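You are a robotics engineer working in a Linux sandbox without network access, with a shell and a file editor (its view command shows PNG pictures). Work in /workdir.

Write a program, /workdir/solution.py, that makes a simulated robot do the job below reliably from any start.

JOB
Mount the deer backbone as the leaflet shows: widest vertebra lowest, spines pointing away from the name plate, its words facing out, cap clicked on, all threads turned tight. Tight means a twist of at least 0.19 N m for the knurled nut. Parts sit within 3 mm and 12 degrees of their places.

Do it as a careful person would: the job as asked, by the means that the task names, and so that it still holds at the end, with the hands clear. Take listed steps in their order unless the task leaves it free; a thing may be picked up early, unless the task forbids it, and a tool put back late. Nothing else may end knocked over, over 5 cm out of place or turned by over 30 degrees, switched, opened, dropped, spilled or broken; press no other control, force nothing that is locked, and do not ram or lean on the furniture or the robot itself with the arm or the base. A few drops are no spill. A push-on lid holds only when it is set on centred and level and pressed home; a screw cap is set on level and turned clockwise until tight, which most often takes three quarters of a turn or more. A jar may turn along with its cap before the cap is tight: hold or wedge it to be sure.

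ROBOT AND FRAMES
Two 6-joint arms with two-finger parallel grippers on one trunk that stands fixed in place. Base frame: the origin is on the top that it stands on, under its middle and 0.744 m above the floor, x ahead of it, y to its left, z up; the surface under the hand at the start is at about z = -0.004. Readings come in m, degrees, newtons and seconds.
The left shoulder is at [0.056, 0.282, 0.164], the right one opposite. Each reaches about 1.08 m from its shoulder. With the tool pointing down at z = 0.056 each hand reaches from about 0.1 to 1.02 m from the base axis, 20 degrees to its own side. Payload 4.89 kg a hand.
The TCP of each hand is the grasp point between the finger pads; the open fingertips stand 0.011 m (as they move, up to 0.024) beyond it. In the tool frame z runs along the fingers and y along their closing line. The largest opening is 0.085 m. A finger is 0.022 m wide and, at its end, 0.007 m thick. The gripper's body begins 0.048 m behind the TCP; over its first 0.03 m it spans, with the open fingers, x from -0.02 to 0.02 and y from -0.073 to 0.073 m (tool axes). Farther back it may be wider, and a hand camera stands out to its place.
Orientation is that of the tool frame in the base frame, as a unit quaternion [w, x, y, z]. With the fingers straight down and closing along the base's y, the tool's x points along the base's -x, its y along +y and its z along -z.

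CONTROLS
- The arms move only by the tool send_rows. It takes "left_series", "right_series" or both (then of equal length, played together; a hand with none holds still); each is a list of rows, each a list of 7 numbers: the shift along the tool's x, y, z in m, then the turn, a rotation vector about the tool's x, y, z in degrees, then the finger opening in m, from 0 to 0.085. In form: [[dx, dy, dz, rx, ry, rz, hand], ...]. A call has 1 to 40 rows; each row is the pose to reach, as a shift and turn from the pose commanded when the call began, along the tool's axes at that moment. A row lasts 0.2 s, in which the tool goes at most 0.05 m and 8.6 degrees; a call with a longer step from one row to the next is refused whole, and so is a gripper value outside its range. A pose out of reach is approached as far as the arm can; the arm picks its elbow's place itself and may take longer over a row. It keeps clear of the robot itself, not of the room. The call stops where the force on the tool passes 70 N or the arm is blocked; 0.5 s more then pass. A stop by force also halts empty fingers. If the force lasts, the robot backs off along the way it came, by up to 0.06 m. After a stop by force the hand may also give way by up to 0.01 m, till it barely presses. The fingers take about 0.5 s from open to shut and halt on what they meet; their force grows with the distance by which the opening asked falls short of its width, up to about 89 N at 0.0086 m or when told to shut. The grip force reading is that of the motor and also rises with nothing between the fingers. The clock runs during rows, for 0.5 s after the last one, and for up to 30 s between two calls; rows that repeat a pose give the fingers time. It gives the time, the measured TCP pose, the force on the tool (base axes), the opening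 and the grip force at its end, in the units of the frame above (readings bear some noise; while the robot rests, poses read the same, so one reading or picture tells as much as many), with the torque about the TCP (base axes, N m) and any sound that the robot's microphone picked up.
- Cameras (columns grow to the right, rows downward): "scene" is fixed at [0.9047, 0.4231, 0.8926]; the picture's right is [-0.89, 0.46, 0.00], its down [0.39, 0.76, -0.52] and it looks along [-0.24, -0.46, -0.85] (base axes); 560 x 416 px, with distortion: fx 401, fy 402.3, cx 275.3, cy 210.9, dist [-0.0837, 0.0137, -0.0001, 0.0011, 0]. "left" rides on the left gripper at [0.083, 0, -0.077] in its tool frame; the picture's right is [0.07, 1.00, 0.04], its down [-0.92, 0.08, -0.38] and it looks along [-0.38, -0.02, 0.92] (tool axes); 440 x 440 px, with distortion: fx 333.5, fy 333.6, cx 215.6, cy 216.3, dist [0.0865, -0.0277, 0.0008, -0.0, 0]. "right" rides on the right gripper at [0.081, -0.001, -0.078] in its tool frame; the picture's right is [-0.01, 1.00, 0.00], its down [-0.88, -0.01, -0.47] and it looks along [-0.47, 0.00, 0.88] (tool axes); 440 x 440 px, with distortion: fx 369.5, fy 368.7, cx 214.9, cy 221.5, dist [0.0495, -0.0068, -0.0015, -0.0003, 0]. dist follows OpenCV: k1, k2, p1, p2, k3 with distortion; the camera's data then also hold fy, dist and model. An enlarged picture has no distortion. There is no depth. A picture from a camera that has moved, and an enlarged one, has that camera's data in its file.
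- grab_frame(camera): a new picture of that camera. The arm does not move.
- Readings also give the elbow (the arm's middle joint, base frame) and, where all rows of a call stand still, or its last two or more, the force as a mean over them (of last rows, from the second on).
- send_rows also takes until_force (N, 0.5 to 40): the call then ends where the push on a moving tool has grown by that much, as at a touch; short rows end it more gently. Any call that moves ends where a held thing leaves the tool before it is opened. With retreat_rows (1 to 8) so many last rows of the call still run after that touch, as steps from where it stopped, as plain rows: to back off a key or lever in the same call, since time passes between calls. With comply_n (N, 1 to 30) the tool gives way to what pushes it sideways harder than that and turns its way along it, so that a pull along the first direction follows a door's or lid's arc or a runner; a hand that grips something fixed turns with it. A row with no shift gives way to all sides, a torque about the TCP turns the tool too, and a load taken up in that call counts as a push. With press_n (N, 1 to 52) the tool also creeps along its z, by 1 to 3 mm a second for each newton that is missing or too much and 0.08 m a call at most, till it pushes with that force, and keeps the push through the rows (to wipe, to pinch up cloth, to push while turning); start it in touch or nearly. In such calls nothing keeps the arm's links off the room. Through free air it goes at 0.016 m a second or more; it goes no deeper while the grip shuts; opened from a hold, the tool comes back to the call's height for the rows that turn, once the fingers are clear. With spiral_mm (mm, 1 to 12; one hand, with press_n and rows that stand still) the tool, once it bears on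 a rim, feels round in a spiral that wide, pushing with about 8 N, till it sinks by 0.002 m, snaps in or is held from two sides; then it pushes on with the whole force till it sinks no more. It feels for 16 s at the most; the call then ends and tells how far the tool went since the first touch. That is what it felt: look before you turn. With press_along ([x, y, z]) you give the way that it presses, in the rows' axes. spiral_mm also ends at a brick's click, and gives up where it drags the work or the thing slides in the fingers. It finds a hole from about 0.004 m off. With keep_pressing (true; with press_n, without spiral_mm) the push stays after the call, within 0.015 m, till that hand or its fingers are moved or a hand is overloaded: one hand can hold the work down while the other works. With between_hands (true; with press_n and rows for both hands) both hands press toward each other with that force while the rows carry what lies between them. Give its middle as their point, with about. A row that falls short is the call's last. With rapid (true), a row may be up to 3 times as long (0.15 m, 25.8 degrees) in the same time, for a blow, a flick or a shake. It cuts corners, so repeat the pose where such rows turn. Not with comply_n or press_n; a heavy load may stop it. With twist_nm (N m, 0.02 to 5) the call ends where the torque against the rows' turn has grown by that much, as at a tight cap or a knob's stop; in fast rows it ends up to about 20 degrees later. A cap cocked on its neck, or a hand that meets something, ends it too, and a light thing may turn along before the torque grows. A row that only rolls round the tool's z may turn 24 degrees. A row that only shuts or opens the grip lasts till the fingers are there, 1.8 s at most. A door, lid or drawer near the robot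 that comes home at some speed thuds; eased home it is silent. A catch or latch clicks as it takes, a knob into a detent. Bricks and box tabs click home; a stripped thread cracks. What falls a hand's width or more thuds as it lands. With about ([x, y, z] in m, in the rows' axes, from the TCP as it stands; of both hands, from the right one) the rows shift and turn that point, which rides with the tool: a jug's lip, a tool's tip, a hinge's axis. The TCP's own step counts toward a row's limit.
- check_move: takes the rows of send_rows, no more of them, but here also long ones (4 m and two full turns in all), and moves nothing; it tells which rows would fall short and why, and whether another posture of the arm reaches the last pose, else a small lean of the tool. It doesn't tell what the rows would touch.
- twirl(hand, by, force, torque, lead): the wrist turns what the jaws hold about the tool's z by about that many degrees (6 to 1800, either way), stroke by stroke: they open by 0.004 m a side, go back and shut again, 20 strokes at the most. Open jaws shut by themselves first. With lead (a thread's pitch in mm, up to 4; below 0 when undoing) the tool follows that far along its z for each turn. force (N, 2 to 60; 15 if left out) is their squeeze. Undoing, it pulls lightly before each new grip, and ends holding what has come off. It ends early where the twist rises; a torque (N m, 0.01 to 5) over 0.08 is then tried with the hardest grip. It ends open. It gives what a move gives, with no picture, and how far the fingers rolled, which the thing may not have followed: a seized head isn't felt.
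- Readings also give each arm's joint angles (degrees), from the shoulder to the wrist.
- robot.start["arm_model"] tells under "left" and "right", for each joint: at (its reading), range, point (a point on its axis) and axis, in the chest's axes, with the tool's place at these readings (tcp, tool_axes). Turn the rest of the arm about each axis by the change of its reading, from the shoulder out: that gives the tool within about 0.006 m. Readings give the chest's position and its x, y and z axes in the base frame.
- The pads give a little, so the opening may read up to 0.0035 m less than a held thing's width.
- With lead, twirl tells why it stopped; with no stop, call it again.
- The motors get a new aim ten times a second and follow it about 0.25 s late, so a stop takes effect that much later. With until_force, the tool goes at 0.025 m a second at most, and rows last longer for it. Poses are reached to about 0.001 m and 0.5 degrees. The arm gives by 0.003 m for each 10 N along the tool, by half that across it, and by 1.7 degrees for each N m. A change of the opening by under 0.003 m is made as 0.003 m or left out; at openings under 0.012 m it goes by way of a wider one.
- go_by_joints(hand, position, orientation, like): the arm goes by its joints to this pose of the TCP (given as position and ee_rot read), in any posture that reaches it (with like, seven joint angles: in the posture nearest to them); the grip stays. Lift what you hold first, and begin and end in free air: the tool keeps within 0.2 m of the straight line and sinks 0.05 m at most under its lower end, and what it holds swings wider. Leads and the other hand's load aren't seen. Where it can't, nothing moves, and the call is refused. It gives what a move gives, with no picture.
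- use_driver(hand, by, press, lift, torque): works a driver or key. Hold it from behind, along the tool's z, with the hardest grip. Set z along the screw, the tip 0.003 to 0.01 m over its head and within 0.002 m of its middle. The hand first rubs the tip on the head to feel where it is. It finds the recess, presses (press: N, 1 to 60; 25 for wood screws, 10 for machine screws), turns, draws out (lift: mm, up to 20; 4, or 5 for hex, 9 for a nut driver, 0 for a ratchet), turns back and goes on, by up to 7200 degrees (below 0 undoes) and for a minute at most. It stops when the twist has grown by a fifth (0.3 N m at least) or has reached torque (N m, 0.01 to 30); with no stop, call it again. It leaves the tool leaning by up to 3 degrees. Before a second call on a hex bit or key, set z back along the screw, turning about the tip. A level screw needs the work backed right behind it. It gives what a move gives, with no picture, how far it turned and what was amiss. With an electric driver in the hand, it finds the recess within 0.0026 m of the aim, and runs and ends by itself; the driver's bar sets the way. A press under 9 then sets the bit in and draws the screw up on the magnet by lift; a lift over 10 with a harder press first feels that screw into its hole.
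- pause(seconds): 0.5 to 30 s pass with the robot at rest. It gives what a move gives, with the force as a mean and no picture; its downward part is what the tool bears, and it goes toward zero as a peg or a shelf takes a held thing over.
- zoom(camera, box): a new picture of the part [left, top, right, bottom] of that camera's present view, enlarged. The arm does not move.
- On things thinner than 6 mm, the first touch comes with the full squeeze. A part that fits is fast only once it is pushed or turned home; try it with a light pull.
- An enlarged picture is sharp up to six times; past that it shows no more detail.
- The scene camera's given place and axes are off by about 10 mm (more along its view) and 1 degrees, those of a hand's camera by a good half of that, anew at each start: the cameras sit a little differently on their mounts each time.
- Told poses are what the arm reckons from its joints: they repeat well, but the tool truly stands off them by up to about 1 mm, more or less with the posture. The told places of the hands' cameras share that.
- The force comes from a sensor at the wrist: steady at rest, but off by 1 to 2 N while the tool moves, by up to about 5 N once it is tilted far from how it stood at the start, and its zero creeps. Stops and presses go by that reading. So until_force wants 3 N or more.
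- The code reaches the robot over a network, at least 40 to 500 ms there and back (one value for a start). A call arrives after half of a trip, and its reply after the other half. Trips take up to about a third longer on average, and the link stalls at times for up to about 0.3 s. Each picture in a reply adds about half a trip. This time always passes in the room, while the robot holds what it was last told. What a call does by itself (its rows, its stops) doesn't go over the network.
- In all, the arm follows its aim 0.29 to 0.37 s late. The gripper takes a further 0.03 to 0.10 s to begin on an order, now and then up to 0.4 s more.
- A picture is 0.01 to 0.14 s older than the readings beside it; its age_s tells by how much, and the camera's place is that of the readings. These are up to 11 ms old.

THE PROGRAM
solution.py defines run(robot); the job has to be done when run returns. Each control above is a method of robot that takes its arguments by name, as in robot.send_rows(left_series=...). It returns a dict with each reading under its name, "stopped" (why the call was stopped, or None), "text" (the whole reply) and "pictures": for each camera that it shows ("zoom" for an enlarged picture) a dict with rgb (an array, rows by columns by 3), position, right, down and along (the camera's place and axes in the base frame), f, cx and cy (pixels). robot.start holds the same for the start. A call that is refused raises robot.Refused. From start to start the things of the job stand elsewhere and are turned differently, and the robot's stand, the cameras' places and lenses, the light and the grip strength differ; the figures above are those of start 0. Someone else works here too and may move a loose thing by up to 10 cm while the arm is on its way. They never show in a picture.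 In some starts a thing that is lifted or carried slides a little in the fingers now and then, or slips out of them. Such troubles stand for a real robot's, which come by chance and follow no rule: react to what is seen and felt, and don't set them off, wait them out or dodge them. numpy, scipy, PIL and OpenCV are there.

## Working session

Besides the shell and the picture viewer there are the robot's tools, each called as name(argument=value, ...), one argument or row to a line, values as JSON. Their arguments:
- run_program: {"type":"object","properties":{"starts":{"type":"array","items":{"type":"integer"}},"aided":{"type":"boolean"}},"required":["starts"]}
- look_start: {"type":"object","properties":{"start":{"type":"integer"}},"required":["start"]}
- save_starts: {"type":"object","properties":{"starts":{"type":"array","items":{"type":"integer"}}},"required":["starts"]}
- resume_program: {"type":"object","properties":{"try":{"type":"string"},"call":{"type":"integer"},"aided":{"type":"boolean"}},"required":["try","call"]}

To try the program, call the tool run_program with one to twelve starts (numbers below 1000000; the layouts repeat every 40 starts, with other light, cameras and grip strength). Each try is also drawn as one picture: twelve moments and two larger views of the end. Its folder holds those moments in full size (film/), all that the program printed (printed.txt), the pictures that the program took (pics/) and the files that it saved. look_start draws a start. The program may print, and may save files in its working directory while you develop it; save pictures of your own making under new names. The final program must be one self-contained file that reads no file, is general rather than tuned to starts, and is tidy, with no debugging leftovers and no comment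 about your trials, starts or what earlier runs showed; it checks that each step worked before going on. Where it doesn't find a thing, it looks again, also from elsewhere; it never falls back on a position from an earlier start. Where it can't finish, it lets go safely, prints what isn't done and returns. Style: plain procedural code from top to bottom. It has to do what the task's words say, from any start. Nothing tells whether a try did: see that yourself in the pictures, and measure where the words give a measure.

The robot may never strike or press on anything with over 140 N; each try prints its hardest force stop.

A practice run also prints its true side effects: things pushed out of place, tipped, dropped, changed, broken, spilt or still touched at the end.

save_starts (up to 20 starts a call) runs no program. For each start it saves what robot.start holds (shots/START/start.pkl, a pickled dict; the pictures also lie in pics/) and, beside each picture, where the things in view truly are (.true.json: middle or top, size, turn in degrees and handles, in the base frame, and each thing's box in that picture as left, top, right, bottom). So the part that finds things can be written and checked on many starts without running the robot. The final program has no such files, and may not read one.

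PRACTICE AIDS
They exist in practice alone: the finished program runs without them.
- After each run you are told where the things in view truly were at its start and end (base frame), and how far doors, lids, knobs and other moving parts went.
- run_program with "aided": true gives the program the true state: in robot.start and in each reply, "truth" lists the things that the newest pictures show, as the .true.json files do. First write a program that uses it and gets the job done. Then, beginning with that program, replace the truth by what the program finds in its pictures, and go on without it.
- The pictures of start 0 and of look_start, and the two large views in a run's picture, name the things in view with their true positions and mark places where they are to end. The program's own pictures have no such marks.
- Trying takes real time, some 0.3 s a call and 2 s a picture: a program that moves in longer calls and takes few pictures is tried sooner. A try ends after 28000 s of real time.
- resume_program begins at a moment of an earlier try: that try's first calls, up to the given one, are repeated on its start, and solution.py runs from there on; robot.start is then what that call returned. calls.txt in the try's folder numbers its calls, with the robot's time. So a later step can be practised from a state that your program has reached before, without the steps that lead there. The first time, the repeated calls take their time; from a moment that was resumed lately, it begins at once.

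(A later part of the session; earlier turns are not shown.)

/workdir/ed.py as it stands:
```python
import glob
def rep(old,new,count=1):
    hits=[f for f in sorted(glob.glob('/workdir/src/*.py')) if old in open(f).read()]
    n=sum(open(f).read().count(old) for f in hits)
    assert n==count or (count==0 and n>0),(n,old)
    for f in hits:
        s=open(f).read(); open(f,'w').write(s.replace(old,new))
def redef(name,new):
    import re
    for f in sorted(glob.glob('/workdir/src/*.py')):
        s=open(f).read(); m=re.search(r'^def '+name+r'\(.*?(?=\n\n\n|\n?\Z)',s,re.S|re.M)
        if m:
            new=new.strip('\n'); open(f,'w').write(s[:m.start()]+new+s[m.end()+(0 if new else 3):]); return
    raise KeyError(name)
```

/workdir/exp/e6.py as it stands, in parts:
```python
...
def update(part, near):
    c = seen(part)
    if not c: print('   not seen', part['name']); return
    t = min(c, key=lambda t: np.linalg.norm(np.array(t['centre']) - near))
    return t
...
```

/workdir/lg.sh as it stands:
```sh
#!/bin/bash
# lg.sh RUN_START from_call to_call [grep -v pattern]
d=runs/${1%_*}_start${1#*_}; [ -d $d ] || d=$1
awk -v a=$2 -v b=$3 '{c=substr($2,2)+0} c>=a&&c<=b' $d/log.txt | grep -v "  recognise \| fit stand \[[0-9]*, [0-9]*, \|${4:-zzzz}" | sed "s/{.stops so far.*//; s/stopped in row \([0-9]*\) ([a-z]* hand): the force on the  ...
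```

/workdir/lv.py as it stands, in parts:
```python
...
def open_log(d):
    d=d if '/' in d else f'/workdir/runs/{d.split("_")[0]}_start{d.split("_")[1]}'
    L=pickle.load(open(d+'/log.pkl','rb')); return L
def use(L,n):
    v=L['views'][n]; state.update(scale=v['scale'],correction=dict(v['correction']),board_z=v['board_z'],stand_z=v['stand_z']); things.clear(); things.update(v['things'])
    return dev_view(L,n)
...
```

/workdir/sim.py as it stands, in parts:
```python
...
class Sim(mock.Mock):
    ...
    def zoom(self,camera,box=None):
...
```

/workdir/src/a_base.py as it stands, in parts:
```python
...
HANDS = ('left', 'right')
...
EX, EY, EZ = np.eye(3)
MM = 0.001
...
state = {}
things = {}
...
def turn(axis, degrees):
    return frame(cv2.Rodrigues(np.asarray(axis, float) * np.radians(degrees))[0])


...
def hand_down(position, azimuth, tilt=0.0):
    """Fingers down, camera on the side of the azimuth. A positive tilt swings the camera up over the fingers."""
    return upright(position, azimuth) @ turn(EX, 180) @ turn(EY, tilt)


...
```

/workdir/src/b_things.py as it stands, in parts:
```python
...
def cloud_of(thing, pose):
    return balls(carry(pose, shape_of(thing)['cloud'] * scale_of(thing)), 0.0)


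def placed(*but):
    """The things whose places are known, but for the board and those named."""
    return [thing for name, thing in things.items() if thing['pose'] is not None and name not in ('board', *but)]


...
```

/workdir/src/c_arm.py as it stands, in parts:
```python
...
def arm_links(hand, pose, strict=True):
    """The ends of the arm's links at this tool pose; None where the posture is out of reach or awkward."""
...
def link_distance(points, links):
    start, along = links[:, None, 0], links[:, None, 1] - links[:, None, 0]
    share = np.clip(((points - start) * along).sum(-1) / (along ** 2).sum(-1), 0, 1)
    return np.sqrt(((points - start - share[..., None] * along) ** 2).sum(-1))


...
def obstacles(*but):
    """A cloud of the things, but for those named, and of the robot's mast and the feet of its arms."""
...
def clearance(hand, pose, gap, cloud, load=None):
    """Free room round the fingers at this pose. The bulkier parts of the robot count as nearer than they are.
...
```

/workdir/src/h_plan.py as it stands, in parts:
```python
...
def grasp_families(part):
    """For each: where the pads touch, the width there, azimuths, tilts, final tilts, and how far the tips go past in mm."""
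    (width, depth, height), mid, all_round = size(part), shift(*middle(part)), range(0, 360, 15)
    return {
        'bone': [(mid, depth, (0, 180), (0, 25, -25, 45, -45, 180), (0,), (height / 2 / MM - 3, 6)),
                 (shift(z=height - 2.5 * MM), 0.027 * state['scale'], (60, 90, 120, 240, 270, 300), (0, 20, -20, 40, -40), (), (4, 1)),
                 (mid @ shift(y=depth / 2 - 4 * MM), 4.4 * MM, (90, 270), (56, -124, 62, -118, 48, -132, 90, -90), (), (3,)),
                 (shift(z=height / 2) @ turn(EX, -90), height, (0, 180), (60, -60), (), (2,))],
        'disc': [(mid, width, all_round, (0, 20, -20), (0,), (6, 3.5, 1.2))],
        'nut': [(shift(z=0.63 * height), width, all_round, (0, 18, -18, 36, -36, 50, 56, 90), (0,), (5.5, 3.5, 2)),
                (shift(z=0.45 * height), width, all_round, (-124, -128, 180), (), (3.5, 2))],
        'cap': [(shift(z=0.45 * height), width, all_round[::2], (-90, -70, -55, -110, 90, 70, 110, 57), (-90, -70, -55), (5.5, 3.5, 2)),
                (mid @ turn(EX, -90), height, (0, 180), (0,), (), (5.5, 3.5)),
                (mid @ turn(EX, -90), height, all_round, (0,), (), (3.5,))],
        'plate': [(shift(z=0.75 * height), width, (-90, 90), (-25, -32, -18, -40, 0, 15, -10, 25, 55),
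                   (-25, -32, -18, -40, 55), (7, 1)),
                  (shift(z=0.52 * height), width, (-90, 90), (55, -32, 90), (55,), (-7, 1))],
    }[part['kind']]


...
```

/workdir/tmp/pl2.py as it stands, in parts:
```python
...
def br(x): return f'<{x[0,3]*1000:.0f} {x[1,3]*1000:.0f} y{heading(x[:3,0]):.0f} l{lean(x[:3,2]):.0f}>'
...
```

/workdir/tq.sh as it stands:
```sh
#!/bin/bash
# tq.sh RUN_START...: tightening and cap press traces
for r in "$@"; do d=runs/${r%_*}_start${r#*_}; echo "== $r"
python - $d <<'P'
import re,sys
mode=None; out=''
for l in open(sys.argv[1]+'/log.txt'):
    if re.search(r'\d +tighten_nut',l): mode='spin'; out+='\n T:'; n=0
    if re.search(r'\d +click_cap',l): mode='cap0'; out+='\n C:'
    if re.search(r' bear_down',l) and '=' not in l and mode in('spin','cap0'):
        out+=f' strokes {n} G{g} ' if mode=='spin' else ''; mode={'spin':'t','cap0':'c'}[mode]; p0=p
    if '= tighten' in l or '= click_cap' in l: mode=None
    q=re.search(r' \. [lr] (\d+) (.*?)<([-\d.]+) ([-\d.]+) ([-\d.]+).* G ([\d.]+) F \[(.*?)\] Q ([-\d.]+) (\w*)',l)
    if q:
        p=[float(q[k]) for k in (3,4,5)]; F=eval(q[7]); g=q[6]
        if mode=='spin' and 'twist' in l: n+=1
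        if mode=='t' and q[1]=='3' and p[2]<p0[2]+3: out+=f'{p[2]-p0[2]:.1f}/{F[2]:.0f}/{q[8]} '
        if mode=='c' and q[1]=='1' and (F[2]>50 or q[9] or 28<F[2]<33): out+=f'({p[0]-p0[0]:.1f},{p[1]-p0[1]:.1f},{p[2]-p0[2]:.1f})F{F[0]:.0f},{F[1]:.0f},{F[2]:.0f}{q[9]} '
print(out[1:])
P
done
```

```bash
cd /workdir && export OMP_NUM_THREADS=1 && cat > tmp/edit.py <<'EOF'
from ed import *
rep("(mid @ turn(EX, -90), height, all_round, (0,), (), (3.5,))]","(mid @ turn(EX, -90), height, all_round, (0, 15, -15), (), (2.5,))]")
EOF
PYTHONPATH=. python tmp/edit.py; (timeout 560 python tmp/pl5.py nut 024_25 024_26 024_27 024_28 > tmp/r1.txt 2>&1 &); time timeout 560 python tmp/pl5.py cap 024_25 024_26 024_27 024_28; cat tmp/r1.txt; sed -n 41,52p src/b_things.py
```

```text
024_25 cap pedestal 6r 2M 1M 7M 2M 4M; holder 10r 10r 10r 5M 12r 10r; name plate 11r 8r 6r 10r 9r NONE; stand NONE NONE NONE NONE 9r NONE
024_26 cap pedestal 5M 4M 8r 5M 6M 2M; holder 10r 9r 9r 9r 14r 5M; name plate NONE 13r NONE 3M 4M NONE; stand NONE NONE NONE 10M NONE 13r
024_27 cap pedestal 2M 8r 9r 10r 3M NONE; holder 9r 12r 9r 11r 9r 9r; name plate 13r 10r 8r 10r 13r 11r; stand NONE NONE 12r NONE 13r NONE
024_25 nut pedestal 0M 0M 0M 0M 0M 0M; holder 2M 0M 3M 2M 0M 1M; name plate 0M 0M 0M 1M 9r 1M; stand 11r 7r 2M 6r 7r 8r
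024_26 nut pedestal 0M 0M 0M 0M 0M 0M; holder 1M 0M 2M 2M 0M 0M; name plate 1M 10r NONE 1M 0M 1M; stand 8r 13r 7r 5M 7r 3M
def stand_shape():
    slate, collar, shoulder, top = 20.16, 30.50, 221.31, 251.19
    slot_y, slot_top, rod, tip, lip = -42.30, 29.24, 5.90, 2.51, 2.08
    solids = [block(147, 107.87, 0, slate), block(70.71, 13.61, slate, slot_top, slot_y),
              lathe((19.7, slate), (19.7, 24.69), (13.27, collar)),
              np.vstack([block(rod, rod, collar, shoulder), rectangle(3, 3, 223.11)]),
              lathe((tip, 220), (tip, top - 1), (tip - 0.5, top - 0.3), (1.2, top))]
    width, depth = 59.80, 3.41
    marks = [(rectangle(width + lip, depth + lip, slot_top, slot_y), EZ, 0), (rectangle(width, depth, slot_top - 1.01, slot_y), EZ, 1.5)]
    return solids, marks


real	9m20.011s
user	9m13.316s
sys	0m0.197s
```

```bash
cd /workdir && export OMP_NUM_THREADS=1 && cat > tmp/edit.py <<'EOF'
from ed import *
rep("(mid @ turn(EX, -90), height, all_round, (0, 15, -15), (), (2.5,))]","(mid @ turn(EX, -90), height, all_round, (0,), (), (3.5,))]")
EOF
PYTHONPATH=. python tmp/edit.py; pgrep -af "tmp/pl" ; ./tq.sh 023_20 023_21 023_23 023_24 024_25 024_26 024_27 024_28 024_29 | cut -c1-330; grep -n "TROUBLE" runs/024_start2[67]/log.txt | cut -c1-150
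```

```text
== 023_20
 T: strokes 6 G87.3 0.0/21/0.14 0.0/20/0.11 0.0/21/0.15 -0.1/21/0.18 -0.1/21/0.2 -0.1/20/0.21 -0.1/20/0.28 -0.1/20/0.28 -0.1/21/-0.18 -0.1/1/-0.03 
 C:(0.9,-1.1,-2.0)F-2,2,25snap 
== 023_21
 T: strokes 6 G62.5 0.0/18/0.17 0.0/18/0.15 0.0/17/0.21 0.0/18/0.23 0.0/17/0.29 0.0/18/0.29 0.0/18/-0.16 0.0/1/-0.09 
 C:(-0.1,0.1,-1.4)F-1,-0,8snap 
== 023_23
 T: strokes 6 G45.2 0.0/14/0.09 0.0/14/0.13 0.0/15/0.17 0.0/14/0.21 0.0/14/0.23 0.0/14/0.3 0.0/14/0.17 0.0/14/0.35 0.0/14/-0.19 0.0/1/0.03 
 C:(1.0,-0.2,-1.0)F-2,0,30 (1.3,0.0,-1.3)F-3,1,34snap 
== 023_24
 T: strokes 8 G92.1 -0.1/16/0.21 -0.1/18/0.22 -0.1/17/0.23 -0.1/17/0.24 -0.1/17/-0.2 0.0/0/0.01 
 C:(-0.4,0.4,-1.5)F-1,1,7snap 
== 024_25
 T: strokes 7 G46.0 -0.1/16/0.23 -0.1/16/0.22 -0.3/15/0.25 -1.3/13/0.19 -1.8/13/0.28 -1.9/11/0.34 -1.9/11/0.35 -1.9/12/-0.13 -1.9/0/0.02 
 C:(0.4,0.1,-1.5)F-3,3,14snap 
== 024_26
 T: strokes 8 G90.2 0.0/19/0.14 0.0/19/0.16 -0.1/18/0.18 -0.1/19/0.23 0.0/20/0.31 0.0/18/0.3 0.0/18/-0.13 0.0/0/-0.01 
 C:(0.4,0.1,-1.6)F-2,1,18snap 
== 024_27
 T: strokes 7 G51.8 -0.1/18/0.26 -0.1/18/0.29 -0.1/17/0.39 -0.1/17/0.36 -0.1/18/-0.18 -0.1/0/-0.05 
 C:(-0.1,0.3,-1.6)F1,0,12snap 
== 024_28
 T: strokes 7 G48.0 0.0/16/0.15 0.0/17/0.21 -0.1/16/0.23 -0.1/16/0.28 -0.1/16/0.3 -0.1/16/-0.12 0.0/-0/-0.06 
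 C:(0.9,0.3,-1.5)F-1,-2,29snap 
== 024_29
 T: strokes 7 G38.1 0.0/13/0.13 0.0/13/0.15 0.0/13/0.23 -0.1/13/0.21 -0.1/13/0.24 -0.1/13/0.29 -0.2/13/0.31 -0.2/13/-0.17 -0.2/-0/-0.08 
runs/024_start26/log.txt:124:  198.4 c72        TROUBLE the arm fell short of its goal
runs/024_start26/log.txt:125:  198.4 c72      TROUBLE the arm fell short of its goal
runs/024_start26/log.txt:126:  198.4 c72    TROUBLE the arm fell short of its goal
runs/024_start26/log.txt:550:  560.9 c263     TROUBLE the vertebra 4 is not where it was
runs/024_start26/log.txt:553:  564.5 c265   TROUBLE the vertebra 4 is not where it was
runs/024_start27/log.txt:528:  498.8 c234     TROUBLE the fingers met something on their way to the vertebra 4
runs/024_start27/log.txt:531:  501.6 c236   TROUBLE the fingers met something on their way to the vertebra 4
```

```bash
cd /workdir && ./lg.sh 024_26 67 80; echo; ./lg.sh 024_27 228 247; echo; grep -n "tighten_nut" runs/023_start24/log.txt | cut -c1-100
```

```text
 182.8 c67 . l 11 {u4} <142.0 -101.5 252.1 y-99.7 l131.4> g40.0/39.9 G 0.1 F [-1.1, 1.1, 0.0] Q 0.05 
 184.3 c68 . l 1 <141.9 -101.7 253.2 y-99.8 l131.7> g0.0/2.6 G 86.4 F [-1.8, 0.0, 2.3] Q -0.03 
 188.5 c69 . l 16 <214.0 -249.1 253.1 y-100.0 l131.7> g0.0/2.6 G 86.1 F [-2.3, 0.2, 2.7] Q 0.51 
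 190.9 c70 . l 1 <213.7 -249.1 253.1 y-99.9 l131.5> g40.0/39.9 G 0.4 F [-1.0, 1.2, -0.4] Q 0.0 
 192.5 c71 . l 3 <188.1 -222.0 284.3 y-100.0 l131.6> g40.0/39.9 G 0.1 F [-0.4, 0.7, -0.6] Q 0.01 
 192.5 c71 measure_leaflet
 198.4 c72 . r 23 <380.1 -358.4 663.5 y-176.6 l179.8> g85.0/85.1 G 0.0 F [-0.7, -1.0, -0.1] Q 0.0 {'right hand out of reach, approached as far as the arm can': 'row 21 (row 21: the arm would
 198.4 c72 TROUBLE the arm fell short of its goal
 198.4 c72 TROUBLE the arm fell short of its goal
 198.4 c72 TROUBLE the arm fell short of its goal
 198.4 c72 try_mounting vertebra 1
 198.4 c72 make_plan vertebra 1
 198.4 c72 = make_plan {cost=0.7846 hand=right grasp={g} spin=0}
 198.4 c72 calibrate right
 202.5 c73 . l 13 <178.2 112.5 664.2 y-125.2 l179.9> g85.0/84.8 G 0.1 F [-0.3, -0.1, -0.1] Q 0.02 
 208.3 c74 . r 24 <352.0 47.4 325.0 y-13.3 l180.0> g85.0/85.1 G 0.0 F [-0.1, -1.0, 0.2] Q 0.01 
 213.9 c78 . r 14 <382.9 53.5 343.5 y-103.4 l160.1> g85.0/85.1 G 0.1 F [0.2, -0.6, -0.3] Q 0.03 

 482.2 c228 . l 18 <763.8 -118.0 141.2 y-120.3 l158.4> g85.0/85.1 G 0.0 F [1.9, -2.0, 1.3] Q -0.13 
 482.2 c230 refit_board [view98] 0.0040
 482.2 c230 fit board [98] <429.7 -65.5 7.1 y137.1 l0.0> -> <428.5 -64.7 7.1 y137.1 l0.0> [0.95]
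 482.2 c230 = refit_board <428.5 -64.7 7.1 y137.1 l0.0>
 482.2 c230 fit vertebra 4 [97] <724.7 -172.6 6.9 y-38.0 l0.0> -> <723.0 -173.1 6.5 y-38.0 l0.3> [0.76]
 482.2 c230 fit vertebra 4 [97] <723.0 -173.0 6.5 y-38.0 l0.0> -> <723.0 -173.0 6.3 y-38.0 l0.0> [0.75]
 482.2 c230 = recognise [[0.7432 bone3 <723.0 -173.0 6.3 y-38.0 l0.0>] [0.4322 bone0 <723.1 -172.9 3.9 y-38.0 l0.0>] [0.4547 bone1 <723.1 -172.9 4.6 y-38.0 l0.0>] [0.5092 bone2 <723.0 -173.0
 482.2 c230 = look_closely view97
 482.2 c230 make_plan vertebra 4
 482.2 c230 moving_plan vertebra 4 <0.0 0.0 0.0 y0.0 l0.0> <function make_plan.<locals>.mounting_cost at 0x7efd8ff1ac00>
 482.2 c230 = moving_plan {cost=8.5171 hand=left grasp={g} rest=<701.6 -204.3 7.1 y60.0 l0.0>}
 482.2 c230 = make_plan {cost=8.5171 hand=left grasp={g} rest=<701.6 -204.3 7.1 y60.0 l0.0>}
 482.2 c230 pick_up left vertebra 4 {g} view97
 493.2 c231 . l 15 <732.7 -161.1 88.0 y142.1 l179.7> g71.5/72.0 G 0.0 F [0.4, 0.0, 0.0] Q 0.01 
 493.2 c232 fit vertebra 4 [97, 99] <723.0 -173.0 6.3 y-38.0 l0.0> -> <722.7 -172.9 5.9 y-38.0 l0.3> [0.74 0.68]
 493.2 c232 fit vertebra 4 [97, 99] <722.7 -172.9 5.9 y-38.0 l0.0> -> <722.7 -172.9 5.9 y-38.0 l0.0> [0.74 0.7 ]
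 493.2 c232 fit vertebra 4 [97, 99] <722.7 -172.9 32.9 y142.0 l180.0> -> <722.7 -173.0 33.2 y141.9 l179.6> [0.62 0.48]
 493.2 c232 fit vertebra 4 [97, 99] <722.8 -172.9 33.3 y141.9 l180.0> -> <722.7 -172.9 33.2 y141.9 l180.0> [0.61 0.47]
 495.8 c233 . l 4 <731.9 -160.8 63.2 y142.2 l179.7> g71.5/72.0 G 0.0 F [0.7, -1.0, 1.0] Q 0.02 {'the left upper arm leant on something, up to 15 N': ''}
 498.8 c234 . l 8 {u4} <735.3 -154.3 62.9 y142.2 l179.5> g71.5/72.0 G 0.0 F [1.5, -0.8, 0.0] Q 0.0 stopped in row 7 (left hand): the arm was blocked (upper arm on someth {'the left upper arm
 498.8 c234 TROUBLE the fingers met something on their way to the vertebra 4
 499.9 c235 . l 1 <735.3 -154.2 62.8 y142.2 l179.5> g71.5/72.0 G 0.0 F [1.2, -0.8, -0.1] Q 0.0 {'hardest press of base, trunk or arm so far': '78 N', 'stops so far': 1}
 501.6 c236 . l 3 <735.5 -154.3 123.2 y142.2 l179.5> g71.5/72.0 G 0.2 F [1.3, -0.3, 0.4] Q 0.01 {'hardest press of base, trunk or arm so far': '78 N', 'stops so far': 1}
 501.6 c236 TROUBLE the fingers met something on their way to the vertebra 4
 501.6 c236 try_mounting vertebra 4
 501.6 c236 make_plan vertebra 4
 501.6 c236 moving_plan vertebra 4 <0.0 0.0 0.0 y0.0 l0.0> <function make_plan.<locals>.mounting_cost at 0x7efd8ff1be20>
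 501.6 c236 = moving_plan {cost=9.8996 hand=left grasp={g} rest=<674.8 -188.8 7.1 y-120.0 l0.0>}
 501.6 c236 = make_plan {cost=9.8996 hand=left grasp={g} rest=<674.8 -188.8 7.1 y-120.0 l0.0>}
 501.6 c236 look_closely left vertebra 4 141.9951
 508.6 c237 . l 15 <764.2 -117.0 140.8 y-120.3 l157.9> g85.0/85.1 G 0.0 F [1.9, -2.3, 0.5] Q -0.13 {'hardest press of base, trunk or arm so far': '78 N', 'stops so far': 1}
 508.6 c239 refit_board [view101] 0.0040
 508.6 c239 fit board [101] <428.5 -64.7 7.1 y137.1 l0.0> -> <428.5 -64.7 7.1 y137.1 l0.0> [0.93]
 508.6 c239 = refit_board <428.5 -64.7 7.1 y137.1 l0.0>
 508.6 c239 fit vertebra 4 [100] <723.6 -171.7 5.9 y-38.0 l0.0> -> <723.1 -173.1 6.4 y-38.0 l0.2> [0.76]
 508.6 c239 fit vertebra 4 [100] <723.1 -173.0 6.3 y-38.0 l0.0> -> <723.1 -173.0 6.2 y-38.0 l0.0> [0.74]
 508.6 c239 = recognise [[0.7491 bone3 <723.1 -173.0 6.3 y-38.0 l0.0>] [0.4235 bone0 <723.1 -173.0 3.7 y-38.0 l0.0>] [0.4557 bone1 <723.1 -173.0 4.5 y-38.0 l0.0>] [0.5321 bone2 <723.1 -173.0
 508.6 c239 = look_closely view100
 508.6 c239 make_plan vertebra 4
 508.6 c239 moving_plan vertebra 4 <0.0 0.0 0.0 y0.0 l0.0> <function make_plan.<locals>.mounting_cost at 0x7efd8ff1be20>
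 508.6 c239 = moving_plan {cost=9.9007 hand=left grasp={g} rest=<674.7 -188.7 7.1 y-120.0 l0.0>}
 508.6 c239 = make_plan {cost=9.9007 hand=left grasp={g} rest=<674.7 -188.7 7.1 y-120.0 l0.0>}
 508.6 c239 pick_up left vertebra 4 {g} view100
 520.3 c240 . l 16 <728.3 -157.6 91.5 y141.8 l155.0> g71.5/72.0 G 0.0 F [1.7, -1.7, 2.0] Q 0.01 {'hardest press of base, trunk or arm so far': '78 N', 'stops so far': 1}
 520.3 c241 fit vertebra 4 [100, 102] <723.1 -173.0 6.2 y-38.0 l0.0> -> <722.9 -172.8 6.1 y-38.0 l0.2> [0.75 0.61]
 520.3 c241 fit vertebra 4 [100, 102] <723.0 -172.8 6.1 y-38.0 l0.0> -> <723.0 -172.8 6.1 y-38.0 l0.0> [0.75 0.6 ]
 520.3 c241 fit vertebra 4 [100, 102] <723.0 -172.8 33.1 y142.0 l180.0> -> <723.0 -172.9 33.0 y141.9 l179.4> [0.62 0.41]
 520.3 c241 fit vertebra 4 [100, 102] <723.1 -172.9 33.1 y141.9 l180.0> -> <723.0 -172.9 33.0 y142.0 l180.0> [0.62 0.39]
 522.8 c242 . l 4 <728.4 -157.5 66.4 y142.0 l155.0> g71.5/72.0 G 0.1 F [0.6, -1.8, 2.2] Q 0.07 {'hardest press of base, trunk or arm so far': '78 N', 'stops so far': 1}
 525.4 c243 . l 8 {u4} <727.5 -157.1 36.1 y142.0 l155.1> g71.5/72.0 G 0.1 F [1.0, -1.8, 2.0] Q 0.03 {'hardest press of base, trunk or arm so far': '78 N', 'stops so far': 1}
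 527.2 c244 . l 4 {u4} <728.0 -157.4 32.0 y142.0 l155.0> g71.5/72.0 G 0.0 F [0.8, -2.2, 1.9] Q 0.08 {'hardest press of base, trunk or arm so far': '78 N', 'stops so far': 1}
 527.2 c244 measure_hold left vertebra 4 <5.9 -15.3 25.8 y180.0 l155.0>
 527.2 c245 fit vertebra 4 [103] <5.9 -15.3 25.8 y180.0 l155.0> -> <6.8 -15.5 25.3 y179.6 l154.4> [0.5]
 527.2 c245 fit vertebra 4 [103] <6.8 -15.5 25.3 y179.6 l154.4> -> <6.9 -15.5 25.2 y179.7 l154.3> [0.51]
 527.2 c245 fit vertebra 4 [103] <6.9 -15.5 25.2 y180.0 l155.0> -> <6.4 -15.6 25.5 y179.5 l155.0> [0.5]
 527.2 c245 = measure_hold <6.4 -15.6 25.5 y179.5 l155.0>
 529.3 c246 . l 1 <728.0 -157.4 32.0 y142.2 l154.9> g53.5/58.9 G 19.8 F [0.8, -1.8, 3.1] Q 0.04 {'hardest press of base, trunk or arm so far': '78 N', 'stops so far': 1}
 531.1 c247 . l 4 <728.7 -157.0 91.1 y142.2 l155.1> g53.5/58.9 G 20.3 F [1.3, -1.6, 1.5] Q -0.01 {'hardest press of base, trunk or arm so far': '78 N', 'stops so far': 1}
 531.1 c247 = pick_up <6.6 -15.5 25.5 y180.0 l155.0>
 531.1 c247 set_down left vertebra 4 {g} <6.6 -15.5 25.5 y180.0 l155.0> <674.7 -188.7 7.1 y-120.0 l0.0>

917:  755.0 c421 tighten_nut 0.2700 0.3300
986:  893.0 c481   = tighten_nut None cpu 0.8
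```

```bash
cd /workdir && sed -n 131,368p src/c_arm.py
```

```text
def call(name, **arguments):
    try:
        reply = getattr(state['robot'], name)(**arguments)
    except state['robot'].Refused as refusal:
        raise Trouble(f'the robot refused a call: {refusal}')
    state['read'].update({key: value for key, value in reply.items() if key.startswith(HANDS)})
    state['heard'] += str(reply.get('heard') or '')
    return reply


def tool(hand):
    w, x, y, z = state['read'][hand + '_ee_rot']
    return frame(Rotation.from_quat([x, y, z, w]).as_matrix(), state['read'][hand + '_position'])


def opening(hand):
    return state['read'][hand + '_finger_gap']


def force(hand):
    return np.array(state['read'][hand + '_wrist_force'])


def between(hand, a, b, step=0.045, angle=7.5):
    """Poses from a to b: straight in position, and with the wrist never rolled past its limit."""
    rolls = wrist_roll(hand, a), wrist_roll(hand, b)
    count = int(np.ceil(max(apart(a, b)[0] / step, apart(a, b)[1] / angle, 1)))
    for _ in range(6):
        poses = [rolled_pose(hand, a[:3, 3] * (1 - s) + b[:3, 3] * s, unit(a[:3, 2] * (1 - s) + b[:3, 2] * s),
                             rolls[0] * (1 - s) + rolls[1] * s) for s in np.arange(count + 1) / count]
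        cosine = min((np.sum(p[:3, :3] * q[:3, :3]) - 1) / 2 for p, q in zip(poses, poses[1:]))
        sharpest = np.degrees(np.arccos(np.clip(cosine, -1, 1)))
        if sharpest < angle + 0.8:
            return poses[1:]
        count = min(int(np.ceil(count * sharpest / angle)), 120)
    return None


def play(hand, poses, **options):
    """Send the tool through these poses, one row each. Ends at the first stop."""
    while True:
        back = inverse(state['aim'][hand])
        rows = []
        for pose in poses[:40]:
            rotation = turn_vector(back @ pose)
            if rows and np.linalg.norm(rotation) > 165:
                break
            rows.append([*map(float, (back @ pose)[:3, 3]), *map(float, rotation), float(state['gap'][hand])])
        reply = call('send_rows', **{hand + '_series': rows}, **options)
        goal, poses = poses[len(rows) - 1], poses[len(rows):]
        miss, (distance, angle) = inverse(goal) @ tool(hand), apart(goal, tool(hand))
        state['aim'][hand] = tool(hand)
        if reply['stopped']:
            return reply
        if distance > 0.008 + GIVE * np.linalg.norm(force(hand)) or angle > 5:
            raise Trouble('the arm fell short of its goal')
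        state['aim'][hand] = goal @ shift(*miss[:3, 3] / 2) @ turn(turn_vector(miss), 0.5)
        if not poses:
            return reply


def slide(hand, goal, step=0.045, **options):
    """Move straight to the goal, without a search for a free way."""
    poses = between(hand, state['aim'][hand], goal, step)
    if poses is None:
        raise Trouble('the wrist cannot follow a straight move')
    return play(hand, poses, **options)


def pinpoint(hand, goal, tolerance=0.8 * MM):
    """Move straight to the goal and make up for what the arm falls short of it."""
    slide(hand, goal, 0.008)
    for _ in range(5):
        miss = goal[:3, 3] - tool(hand)[:3, 3]
        if not tolerance < np.linalg.norm(miss[:2]) < 4 * MM:
            break
        slide(hand, shift(*0.7 * miss[:2]) @ state['aim'][hand])


def exits(hand, pose, height, thorough):
    """Ways out of a pose, each a list of stations. One of them rises to the given height."""
    roll, foot = wrist_roll(hand, pose), state['shoulder'][hand][:2]

    def raised(z, reach=0.78, pointing=pose[:3, 2], start=pose):
        outward = start[:2, 3] - foot
        place = foot + unit(outward) * min(reach, np.linalg.norm(outward))
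        return rolled_pose(hand, np.r_[place, max(z, start[2, 3])], pointing, roll)

    top, back = state['board_z'] + 0.33, pose @ shift(z=-0.08)
    drawn_in = raised(top + 0.08, 0.4, -EZ)
    ways = [[], [raised(height, 1)], [raised(top)], [raised(top + 0.08, 0.72)], [raised(top, pointing=-EZ)], [drawn_in],
            [raised(top), drawn_in], [back, raised(top, start=back)], [back, raised(top, pointing=-EZ, start=back)]]
    for offset in ring(0.1, 0.06, 6) if thorough else ():
        sidestep = raised(0, pointing=-EZ, start=shift(*offset) @ pose)
        ways += [[sidestep], [sidestep, raised(top, pointing=-EZ, start=sidestep)]]
    return ways


def swept(hand, a, b):
    """Stations from a to b that lead the wrist round the shoulder instead of across it."""
    ends = [(carry(pose, -TOOL_LENGTH * EZ) - state['shoulder'][hand]) * [1, 1, 0] for pose in (a, b)]
    swing = heading(ends[1]) - heading(ends[0])
    if abs(swing) < 35:
        return [a, b]
    pointing = unit(a[:3, 2] + b[:3, 2])
    wrist = carry(turn(EZ, swing / 2), unit(ends[0])) * np.linalg.norm(ends, axis=1).mean() + state['shoulder'][hand]
    position = np.r_[(wrist + TOOL_LENGTH * pointing)[:2], (a[2, 3] + b[2, 3]) / 2]
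    midway = rolled_pose(hand, position, pointing, (wrist_roll(hand, a) + wrist_roll(hand, b)) / 2)
    return swept(hand, a, midway) + swept(hand, midway, b)[1:]


def free_ways(hand, goal, cloud, thorough=False):
    """Ways to the goal that keep clear of the cloud, the shortest first. Each is a list of poses."""
    start, load = state['aim'][hand], state['load'][hand]
    gap = max(state['gap'][hand], min(WIDE_OPEN, opening(hand)))
    ends = [clearance(hand, pose, gap, cloud, load) for pose in (start, goal)]

    def free(stations):
        for a, b in itertools.pairwise(stations):
            for pose in between(hand, a, b, 0.02, 8) or [None]:
                if pose is None or clearance(hand, pose, gap, cloud, load) < min(0.02, *(
                        room - 0.002 + (0.1 if room > -1 else 10) * np.linalg.norm(pose[:2, 3] - end[:2, 3])
                        for room, end in zip(ends, (start, goal)))):
                    return False
        return True

    outs, ins = ([[end] + way for way in exits(hand, end, height, thorough) if free([end] + way)]
                 for end, height in ((start, goal[2, 3]), (goal, start[2, 3])))
    for out, way_in in sorted(itertools.product(outs, ins), key=lambda pair: sum(
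            effort(hand, b, a) + 0.1 for a, b in itertools.pairwise(pair[0] + pair[1][::-1]))):
        crossing = swept(hand, out[-1], way_in[-1])
        if free(crossing):
            legs = [between(hand, a, b) for a, b in itertools.pairwise(out + crossing[1:-1] + way_in[::-1])]
            if all(legs):
                yield [pose for leg in legs for pose in leg]


def effort(hand, goal, start=None):
    """About how many rows it takes to get to the goal."""
    start = state['aim'][hand] if start is None else start
    distance, angle = apart(start, goal)
    return max(distance / 0.045, angle / 7.5, abs(wrist_roll(hand, goal) - wrist_roll(hand, start)) / 7.5)


def follow(hand, way):
    reply = play(hand, way + way[-1:])
    if reply['stopped']:
        raise Trouble(reply['stopped'])


def waiting_pose(hand, swing, height, roll=0.0):
    """The arm drawn in, swung out to its own side by so many degrees, with the hand this high over the shoulder."""
    offset = carry(turn(EZ, SIDE[hand] * swing), [0.3, -SIDE[hand] * WRIST_OFFSET, height])
    return rolled_pose(hand, state['shoulder'][hand] + offset, -EZ, roll)


def waiting_places(hand, poses, cloud, least=0.03, roll=0.0):
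    """Where this arm can wait, clear of the cloud, while the other takes these poses: the room left, and the pose."""
    coming = np.vstack([arm_cloud(OTHER[hand], pose) for pose in poses])
    for swing, height in WAITING_PLACES:
        place = waiting_pose(hand, swing, height, roll)
        room = cloud_distance(arm_cloud(hand, place), coming)
        if room > least and (own_room := clearance(hand, place, WIDE_OPEN, cloud)) > -4 * MM:
            yield min(room, 0.09 if own_room > 0 else least), place


def withdraw(hand, places):
    """Take the arm, past the other, to the first of these places that it can reach. Tells whether there was one."""
    for place in places:
        if effort(hand, place) < 0.5:
            return True
        for way in free_ways(hand, place, np.vstack([obstacles(), arm_cloud(OTHER[hand], tool(OTHER[hand]))])):
            follow(hand, way)
            return True
    return False


def make_way(hand, poses, cloud):
    """Take this arm to a waiting place that leaves the other room for these poses. Tells whether there was one."""
    roll = np.clip(wrist_roll(hand, tool(hand)), -100, 100)
    places = list(waiting_places(hand, poses, cloud, roll=roll)) or list(waiting_places(hand, poses, cloud))
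    return withdraw(hand, [place for _, place in sorted(places, key=lambda entry: 0.001 * effort(hand, entry[1]) - entry[0])])


def stand_back():
    """Take both arms up and away from everything, the lower one first."""
    for hand in sorted(HANDS, key=lambda hand: tool(hand)[2, 3]) * 2:
        cloud = np.vstack([arm_cloud(OTHER[hand], tool(OTHER[hand]))] + [cloud_of(thing, thing['pose']) for thing in placed()])
        places = [waiting_pose(hand, swing, height) for swing, height in WAITING_PLACES]
        rooms = [min(0.05, cloud_distance(arm_cloud(hand, place), cloud)) for place in places]
        withdraw(hand, [places[number] for number in np.argsort(np.negative(rooms), kind='stable') if rooms[number] > 0.015])
    state['clear'] = all(tool(hand)[2, 3] > state['board_z'] + 0.35 for hand in HANDS)


def go(hand, goal, onward, cloud, may_withdraw=True):
    """Move to the goal, with the other arm clear of the way, the onward poses and the cloud. Tells whether it could."""
    other = OTHER[hand]
    _, place = max(waiting_places(other, [goal, *onward], cloud), key=lambda entry: entry[0], default=(0, None))
    if place is None:
        return False
    for way in itertools.islice(free_ways(hand, goal, obstacles()), 4):
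        if make_way(other, [tool(hand), *way[::-2], *onward], cloud):
            follow(hand, way)
            return True
    way = next(free_ways(hand, goal, np.vstack([obstacles(), arm_cloud(other, place)]), True), None)
    if way and withdraw(other, [place]):
        follow(hand, way)
        return True
    return may_withdraw and make_way(hand, [tool(other), place], obstacles()) and go(hand, goal, onward, cloud, False)


def travel(hand, goals, room=0.001):
    """Go to the first of the goals that is free and can be reached. Tells whether there was one."""
    cloud = obstacles()
    free = (goal for goal in goals if clearance(hand, goal, state['gap'][hand], cloud, state['load'][hand]) > room)
    return any(go(hand, goal, [shift(z=-0.06) @ goal], cloud) for goal in itertools.islice(free, 5))


def travel_to(hand, goal):
    if not travel(hand, [goal]):
        raise Trouble('there is no free way for the arm')


def set_gap(hand, gap):
    state['gap'][hand] = float(np.clip(gap, 0, WIDE_OPEN))
    return play(hand, [state['aim'][hand]])


def roll_by(hand, degrees, **options):
    """Roll the tool about its own axis."""
    count, before = max(1, int(np.ceil(abs(degrees) / 24))), wrist_roll(hand, tool(hand))
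    rows = [[0, 0, 0, 0, 0, float(degrees * min(k + 1, count) / count), state['gap'][hand]] for k in range(count + 2)]
    reply = call('send_rows', **{hand + '_series': rows}, **options)
    state['aim'][hand] = state['aim'][hand] @ turn(EZ, wrist_roll(hand, tool(hand)) - before if reply['stopped'] else degrees)
    return reply
```

```bash
cd /workdir && export OMP_NUM_THREADS=1 && grep -l "leant\|hardest press" runs/*/log.txt; grep -h "leant" runs/0[12]*/log.txt | sed 's/.*Q [-0-9.]* //' | cut -c1-250 | sort | uniq -c; grep "c72 .*out of reach" runs/024_start26/log.txt | cut -c100-500; sed -n 233,236p runs/024_start27/calls.txt | cut -c1-300; cat > tmp/t.py <<'EOF'
exec(open('/workdir/tmp/pl2.py').read().split("if __name__=='__main__':\n  rng")[0])
L=open_log('024_27'); use(L,99); state.update({k:L['fixed'][k] for k in ('shoulder','mount','lens')}); state['load']=dict.fromkeys(HANDS)
print(L.keys(), state['shoulder'])
for t in placed(): print(t['name'],br(t['pose']),end='; ')
print()
for z in (88,63,28):
    p=hand_down([0.732,-0.1608,z*MM],142.2); links=arm_links('left',p)
    print(z,clearance('left',p,0.07,obstacles('vertebra 4')),(links[1]*1000).round().tolist(),(links[3]*1000).round().tolist())
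    for name in ('stand','leaflet'):
        c=cloud_of(things[name],things[name]['pose']); d=link_distance(c[:,:3],links); print('  ',name,(d.min(1)*1000).round(),c[d[1].argmin()])
EOF
python tmp/t.py
```

```text
runs/017_start48/log.txt
runs/019_start48/log.txt
runs/024_start27/log.txt
runs/024_start28/log.txt
      1   {'the left upper arm leant on something, up to 12 N': '', 'hardest press of base, trunk or arm so far': '78 N', 'stops so far': 1}
      2   {'the left upper arm leant on something, up to 14 N': '', 'hardest press of base, trunk or arm so far': '78 N', 'stops so far': 1}
      1   {'the left upper arm leant on something, up to 15 N': ''}
      1   {'the right forearm leant on something, up to 25 N': ''}
      1   {'the right forearm leant on something, up to 9 N': '', 'hardest press of base, trunk or arm so far': '31 N'}
      1   {'the right upper arm leant on something, up to 4 N': ''}
      1  stopped in row 12 (right hand): the force on the tool changed by as mu {'the right forearm leant on something, up to 32 N': '', 'hardest press of base, trunk or arm so far': '31 N'}
      1  stopped in row 3 (right hand): the arm was blocked (forearm on somethi {'the right forearm leant on something, up to 42 N': '', 'stops so far': 1}
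      1  stopped in row 7 (left hand): the arm was blocked (upper arm on someth {'the left upper arm leant on something, up to 79 N': '', 'hardest press of base, trunk or arm so far': '78 N', 'stops so far': 1}
] Q 0.0   {'right hand out of reach, approached as far as the arm can': 'row 21 (row 21: the arm would meet the other arm; short by 0.018 m and 8.0 degrees)'}
233 495.8 s send_rows
234 498.8 s send_rows
235 499.9 s send_rows
236 501.6 s send_rows
dict_keys(['views', 'fits', 'fixed', 'things']) {'left': array([0.06, 0.42, 0.16]), 'right': array([ 0.06, -0.42,  0.16])}
vertebra 1 <267 37 y145 l0>; cork disc 1 <267 37 y145 l0>; vertebra 2 <267 37 y145 l0>; cork disc 2 <267 37 y145 l0>; vertebra 3 <267 37 y145 l0>; cork disc 3 <267 37 y145 l0>; vertebra 4 <723 -173 y-38 l0>; cork disc 4 <292 216 y-25 l14>; vertebra 5 <422 -232 y-4 l0>; cork disc 5 <248 260 y0 l0>; vertebra 6 <347 -161 y138 l0>; nut <431 -103 y-1 l0>; cap <143 112 y167 l90>; name plate <412 101 y-42 l0>; stand <267 37 y145 l0>; holder <414 101 y-43 l0>; leaflet <238 -187 y132 l0>; pedestal 18 <248 260 y0 l0>; pedestal 19 <247 165 y0 l0>; pedestal 20 <347 172 y0 l0>; pedestal 21 <292 216 y0 l0>; pedestal 22 <295 120 y0 l0>; 
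88 0.04286626130907571 [[-14.0, 303.0, 164.0], [313.0, 98.0, 341.0]] [[387.0, 214.0, 341.0], [719.0, 6.0, 330.0]]
   stand [336. 101. 107. 226. 410. 391. 461.] [0.27 0.04 0.26 0.  ]
   leaflet [381. 324. 382. 499. 475. 470. 452.] [ 0.06 -0.07  0.1   0.  ]
63 0.040918859798971446 [[-14.0, 303.0, 164.0], [315.0, 97.0, 338.0]] [[388.0, 214.0, 338.0], [719.0, 6.0, 305.0]]
   stand [336.  99. 105. 225. 407. 387. 452.] [0.27 0.04 0.26 0.  ]
   leaflet [381. 323. 381. 498. 462. 457. 440.] [ 0.06 -0.07  0.1   0.  ]
28 0.03486955606457249 [[-14.0, 303.0, 164.0], [317.0, 95.0, 331.0]] [[391.0, 212.0, 331.0], [719.0, 6.0, 270.0]]
   stand [336.  94. 100. 223. 403. 385. 440.] [0.27 0.04 0.26 0.  ]
   leaflet [381. 321. 378. 495. 445. 440. 426.] [ 0.06 -0.07  0.1   0.  ]
```

```bash
cd /workdir && ls runs/024_start27/film; grep " \. r " runs/024_start27/log.txt | awk '{c=substr($2,2)+0} c<240' | tail -3 | cut -c1-160; grep -B6 -A2 "leant" runs/024_start28/log.txt | sed 's/  */ /g' | cut -c1-220; grep "leant" runs/024_start27/log.txt | sed 's/  */ /g' | cut -c1-120
```

```text
00_0s.png
01_38s.png
02_76s.png
03_139s.png
04_207s.png
05_292s.png
06_401s.png
07_568s.png
08_739s.png
09_911s.png
10_1071s.png
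11_1243s.png
   12.0 c5       . r 7  <177.8 -113.1 664.4 y-44.5 l179.6> g85.0/85.1 G 0.2 F [0.5, -0.3, 0.1] Q 0.0   
   22.3 c9       . r 14  <177.6 -113.3 664.2 y-134.8 l179.8> g85.0/85.1 G 0.2 F [0.2, -0.1, 0.2] Q 0.01   
   33.1 c15      . r 5  <296.3 -192.1 664.7 y-159.5 l179.8> g85.0/85.1 G 0.0 F [-0.2, 0.0, -0.1] Q 0.02   
 7.5 c4 fit board [0, 1] <536.2 -91.5 5.0 y97.2 l0.0> -> <536.3 -91.5 5.0 y97.2 l0.0> [0.75 0.78]
 7.5 c4 = find_board <536.3 -91.5 5.0 y97.2 l0.0> cpu 0.2
 7.5 c4 find_leaflet [view0 view1]
 7.5 c4 = find_leaflet <316.5 -118.5 -4.0 y88.8 l0.0> cpu 0.4
 7.5 c4 = overview [view0 view1] cpu 0.6
 7.5 c4 search stand
 10.2 c5 . r 6 <388.7 -425.1 383.7 y-105.0 l179.8> g85.0/85.3 G 0.1 F [-0.2, -0.4, 0.2] Q 0.01 {'the right upper arm leant on something, up to 4 N': ''}
 13.2 c6 . l 12 <498.2 -110.9 386.6 y20.1 l157.9> g85.0/85.3 G 0.0 F [-0.9, 0.6, -0.3] Q -0.02 
 13.2 c7 scan view2 [0.5363, -0.0915, 0.005] [stand]
 495.8 c233 . l 4 <731.9 -160.8 63.2 y142.2 l179.7> g71.5/72.0 G 0.0 F [0.7, -1.0, 1.0] Q 0.02 {'the left upper arm lean
 498.8 c234 . l 8 {'until_force': 4} <735.3 -154.3 62.9 y142.2 l179.5> g71.5/72.0 G 0.0 F [1.5, -0.8, 0.0] Q 0.0 stopped
 565.4 c261 . l 4 {'until_force': 4} <688.9 -196.5 30.1 y-120.7 l179.8> g71.5/72.3 G 0.0 F [0.6, -0.5, 0.5] Q 0.01 {'the
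 567.5 c263 . l 1 <689.0 -196.6 29.9 y-121.0 l179.8> g53.5/58.9 G 21.1 F [0.1, -0.1, 1.3] Q 0.03 {'the left upper arm le
 569.3 c264 . l 4 <687.9 -196.7 87.0 y-120.5 l179.7> g53.5/58.9 G 20.8 F [1.0, 0.5, -0.8] Q -0.01 {'the left upper arm l
```

View /workdir/runs/024_start27/film.png

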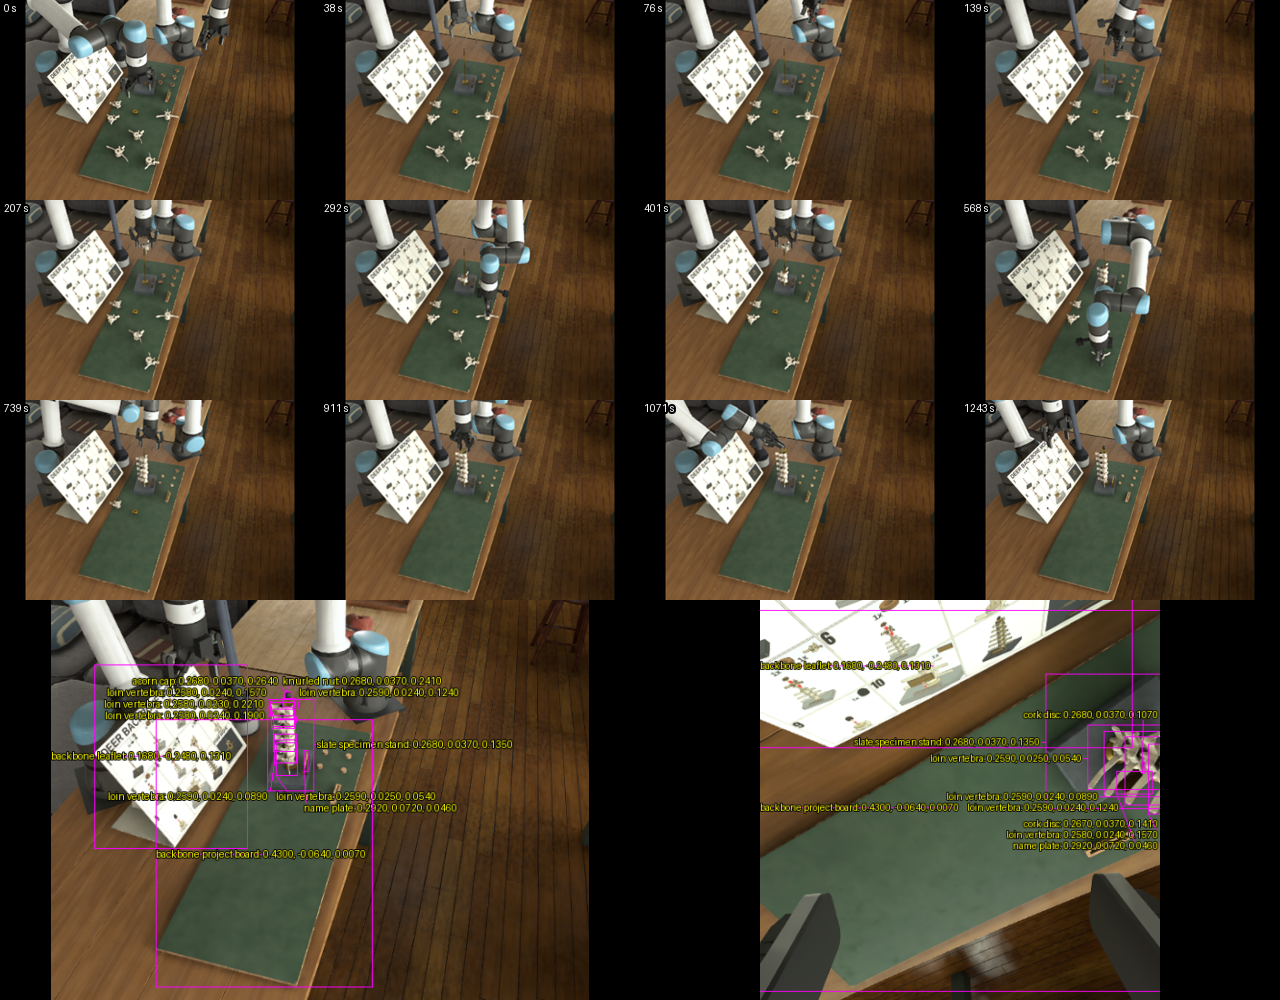

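```bash
cd /workdir && cat > solution.py <<'EOF'
import numpy as np
def run(robot):
    s=robot.start
    for k in s:
        if k.startswith('left') or k.startswith('right'): print(k,s[k])
    if 'arm_model' in s: print(s['arm_model']['left'])
    robot.zoom(camera='scene',box=[150,0,400,250])
    robot.zoom(camera='right',box=[0,0,440,440])
EOF
grep -v "  \. \|recognise" runs/024_start27/log.txt | head -3 | cut -c1-200
```

```text
    0.0 c0   survey
    0.0 c0     overview
    8.3 c4       find_board [view0 view1]
```

resume_program(
  try="024_start27",
  call=233,
)

```text
start 27: the program ran to its end; ended at 497 s after 2 calls; force stops 0; side effects: the hand isn't clear of bone vertebra3; picture: runs/025_start27/film.png
truly, at the start (base frame, m): slate specimen stand middle [0.267, 0.037, 0.135], turned 145.0 degrees; loin vertebra middle [0.616, -0.26, 0.022], turned 25.0 degrees; cork disc middle [0.343, 0.171, 0.018], turned -13.0 degrees; loin vertebra middle [0.525, 0.034, 0.021], turned 61.0 degrees; cork disc middle [0.29, 0.215, 0.018], turned 140.0 degrees; loin vertebra middle [0.573, -0.147, 0.021], turned 13.0 degrees; cork disc middle [0.248, 0.26, 0.018], turned 132.0 degrees; loin vertebra middle [0.733, -0.16, 0.02], turned -38.0 degrees; cork disc middle [0.294, 0.12, 0.018], turned -64.0 degrees; loin vertebra middle [0.423, -0.215, 0.02], turned -4.0 degrees; cork disc middle [0.246, 0.165, 0.018], turned -37.0 degrees; loin vertebra middle [0.335, -0.174, 0.019], turned 138.0 degrees; name plate middle [0.413, 0.102, 0.024], turned -43.0 degrees; knurled nut middle [0.431, -0.102, 0.014], turned -35.0 degrees; backbone project board middle [0.43, -0.064, 0.007], turned 137.0 degrees; backbone leaflet middle [0.168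, -0.248, 0.131], turned 132.0 degrees
truly, at the end (base frame, m): slate specimen stand middle [0.267, 0.037, 0.135], turned 145.0 degrees; loin vertebra middle [0.259, 0.026, 0.054], turned 145.0 degrees; cork disc middle [0.267, 0.037, 0.141], turned -44.0 degrees; loin vertebra middle [0.259, 0.025, 0.089], turned 146.0 degrees; cork disc middle [0.29, 0.215, 0.018], turned 140.0 degrees; loin vertebra middle [0.259, 0.025, 0.124], turned 145.0 degrees; cork disc middle [0.248, 0.26, 0.018], turned 132.0 degrees; loin vertebra middle [0.733, -0.16, 0.02], turned -38.0 degrees; loin vertebra middle [0.423, -0.215, 0.02], turned -4.0 degrees; loin vertebra middle [0.335, -0.174, 0.019], turned 138.0 degrees; name plate middle [0.413, 0.102, 0.024], turned -43.0 degrees; knurled nut middle [0.431, -0.102, 0.014], turned -35.0 degrees; acorn cap middle [0.144, 0.122, 0.014], turned -12.0 degrees; backbone project board middle [0.43, -0.064, 0.007], turned 137.0 degrees
left_position [0.7322, -0.1608, 0.0633]
left_ee_rot [-0.002, 0.324, 0.946, 0.001]
left_wrist_force [0.7, -1.0, 1.0]
left_ft_torque [0.15, 0.12, 0.02]
left_finger_gap 0.072
left_grip_force 0.1
left_joint angles [32.1, 65.9, 0.0, 28.7, 94.5, 90.0, -5.7]
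left_elbow [0.385, 0.208, 0.3369]
right_position [0.2961, -0.1914, 0.6647]
right_ee_rot [0.001, -0.178, 0.984, -0.002]
right_wrist_force [-0.2, 0.2, 0.0]
right_ft_torque [-0.02, -0.04, 0.01]
right_finger_gap 0.0851
right_grip_force 0.0
right_joint angles [20.1, -3.9, 0.0, 39.6, 35.8, 90.2, -0.4]
right_elbow [0.0302, -0.4228, 0.588]
left joints allow a turn about the tool's z of [170.0, -180.0]
{'at': [-1.31, -10.44, 0.0, 103.09, 92.6, 89.95, -1.33], 'range': [[-170.0, 170.0], [-95.0, 112.0], [0.0, 0.0], [2.0, 164.0], [-66.0, 273.0], [-170.0, 170.0], [-175.0, 175.0]], 'point': [[0.06, 0.42, 0.0], [0.0632, 0.282, 0.0], [0.0632, 0.282, 0.0], [-0.0168, 0.4112, 0.418], [0.3746, 0.4202, 0.3999], [0.3775, 0.2932, 0.3999], [0.4774, 0.2954, 0.2998]], 'axis': [[0.0, 0.0, -1.0], [-0.0229, 0.9997, 0.0], [0.0, 0.0, 0.0], [-0.0229, 0.9997, 0.0], [0.0229, -0.9997, 0.0], [0.9997, 0.0229, -0.0009], [0.0009, 0.001, 1.0]], 'slides': [False, False, False, False, False, False, False], 'tcp': [0.4773, 0.2953, 0.1578], 'tool_axes': [[-1.0, 0.0003, 0.0009], [0.0003, 1.0, -0.001], [-0.0009, -0.001, -1.0]]}
```

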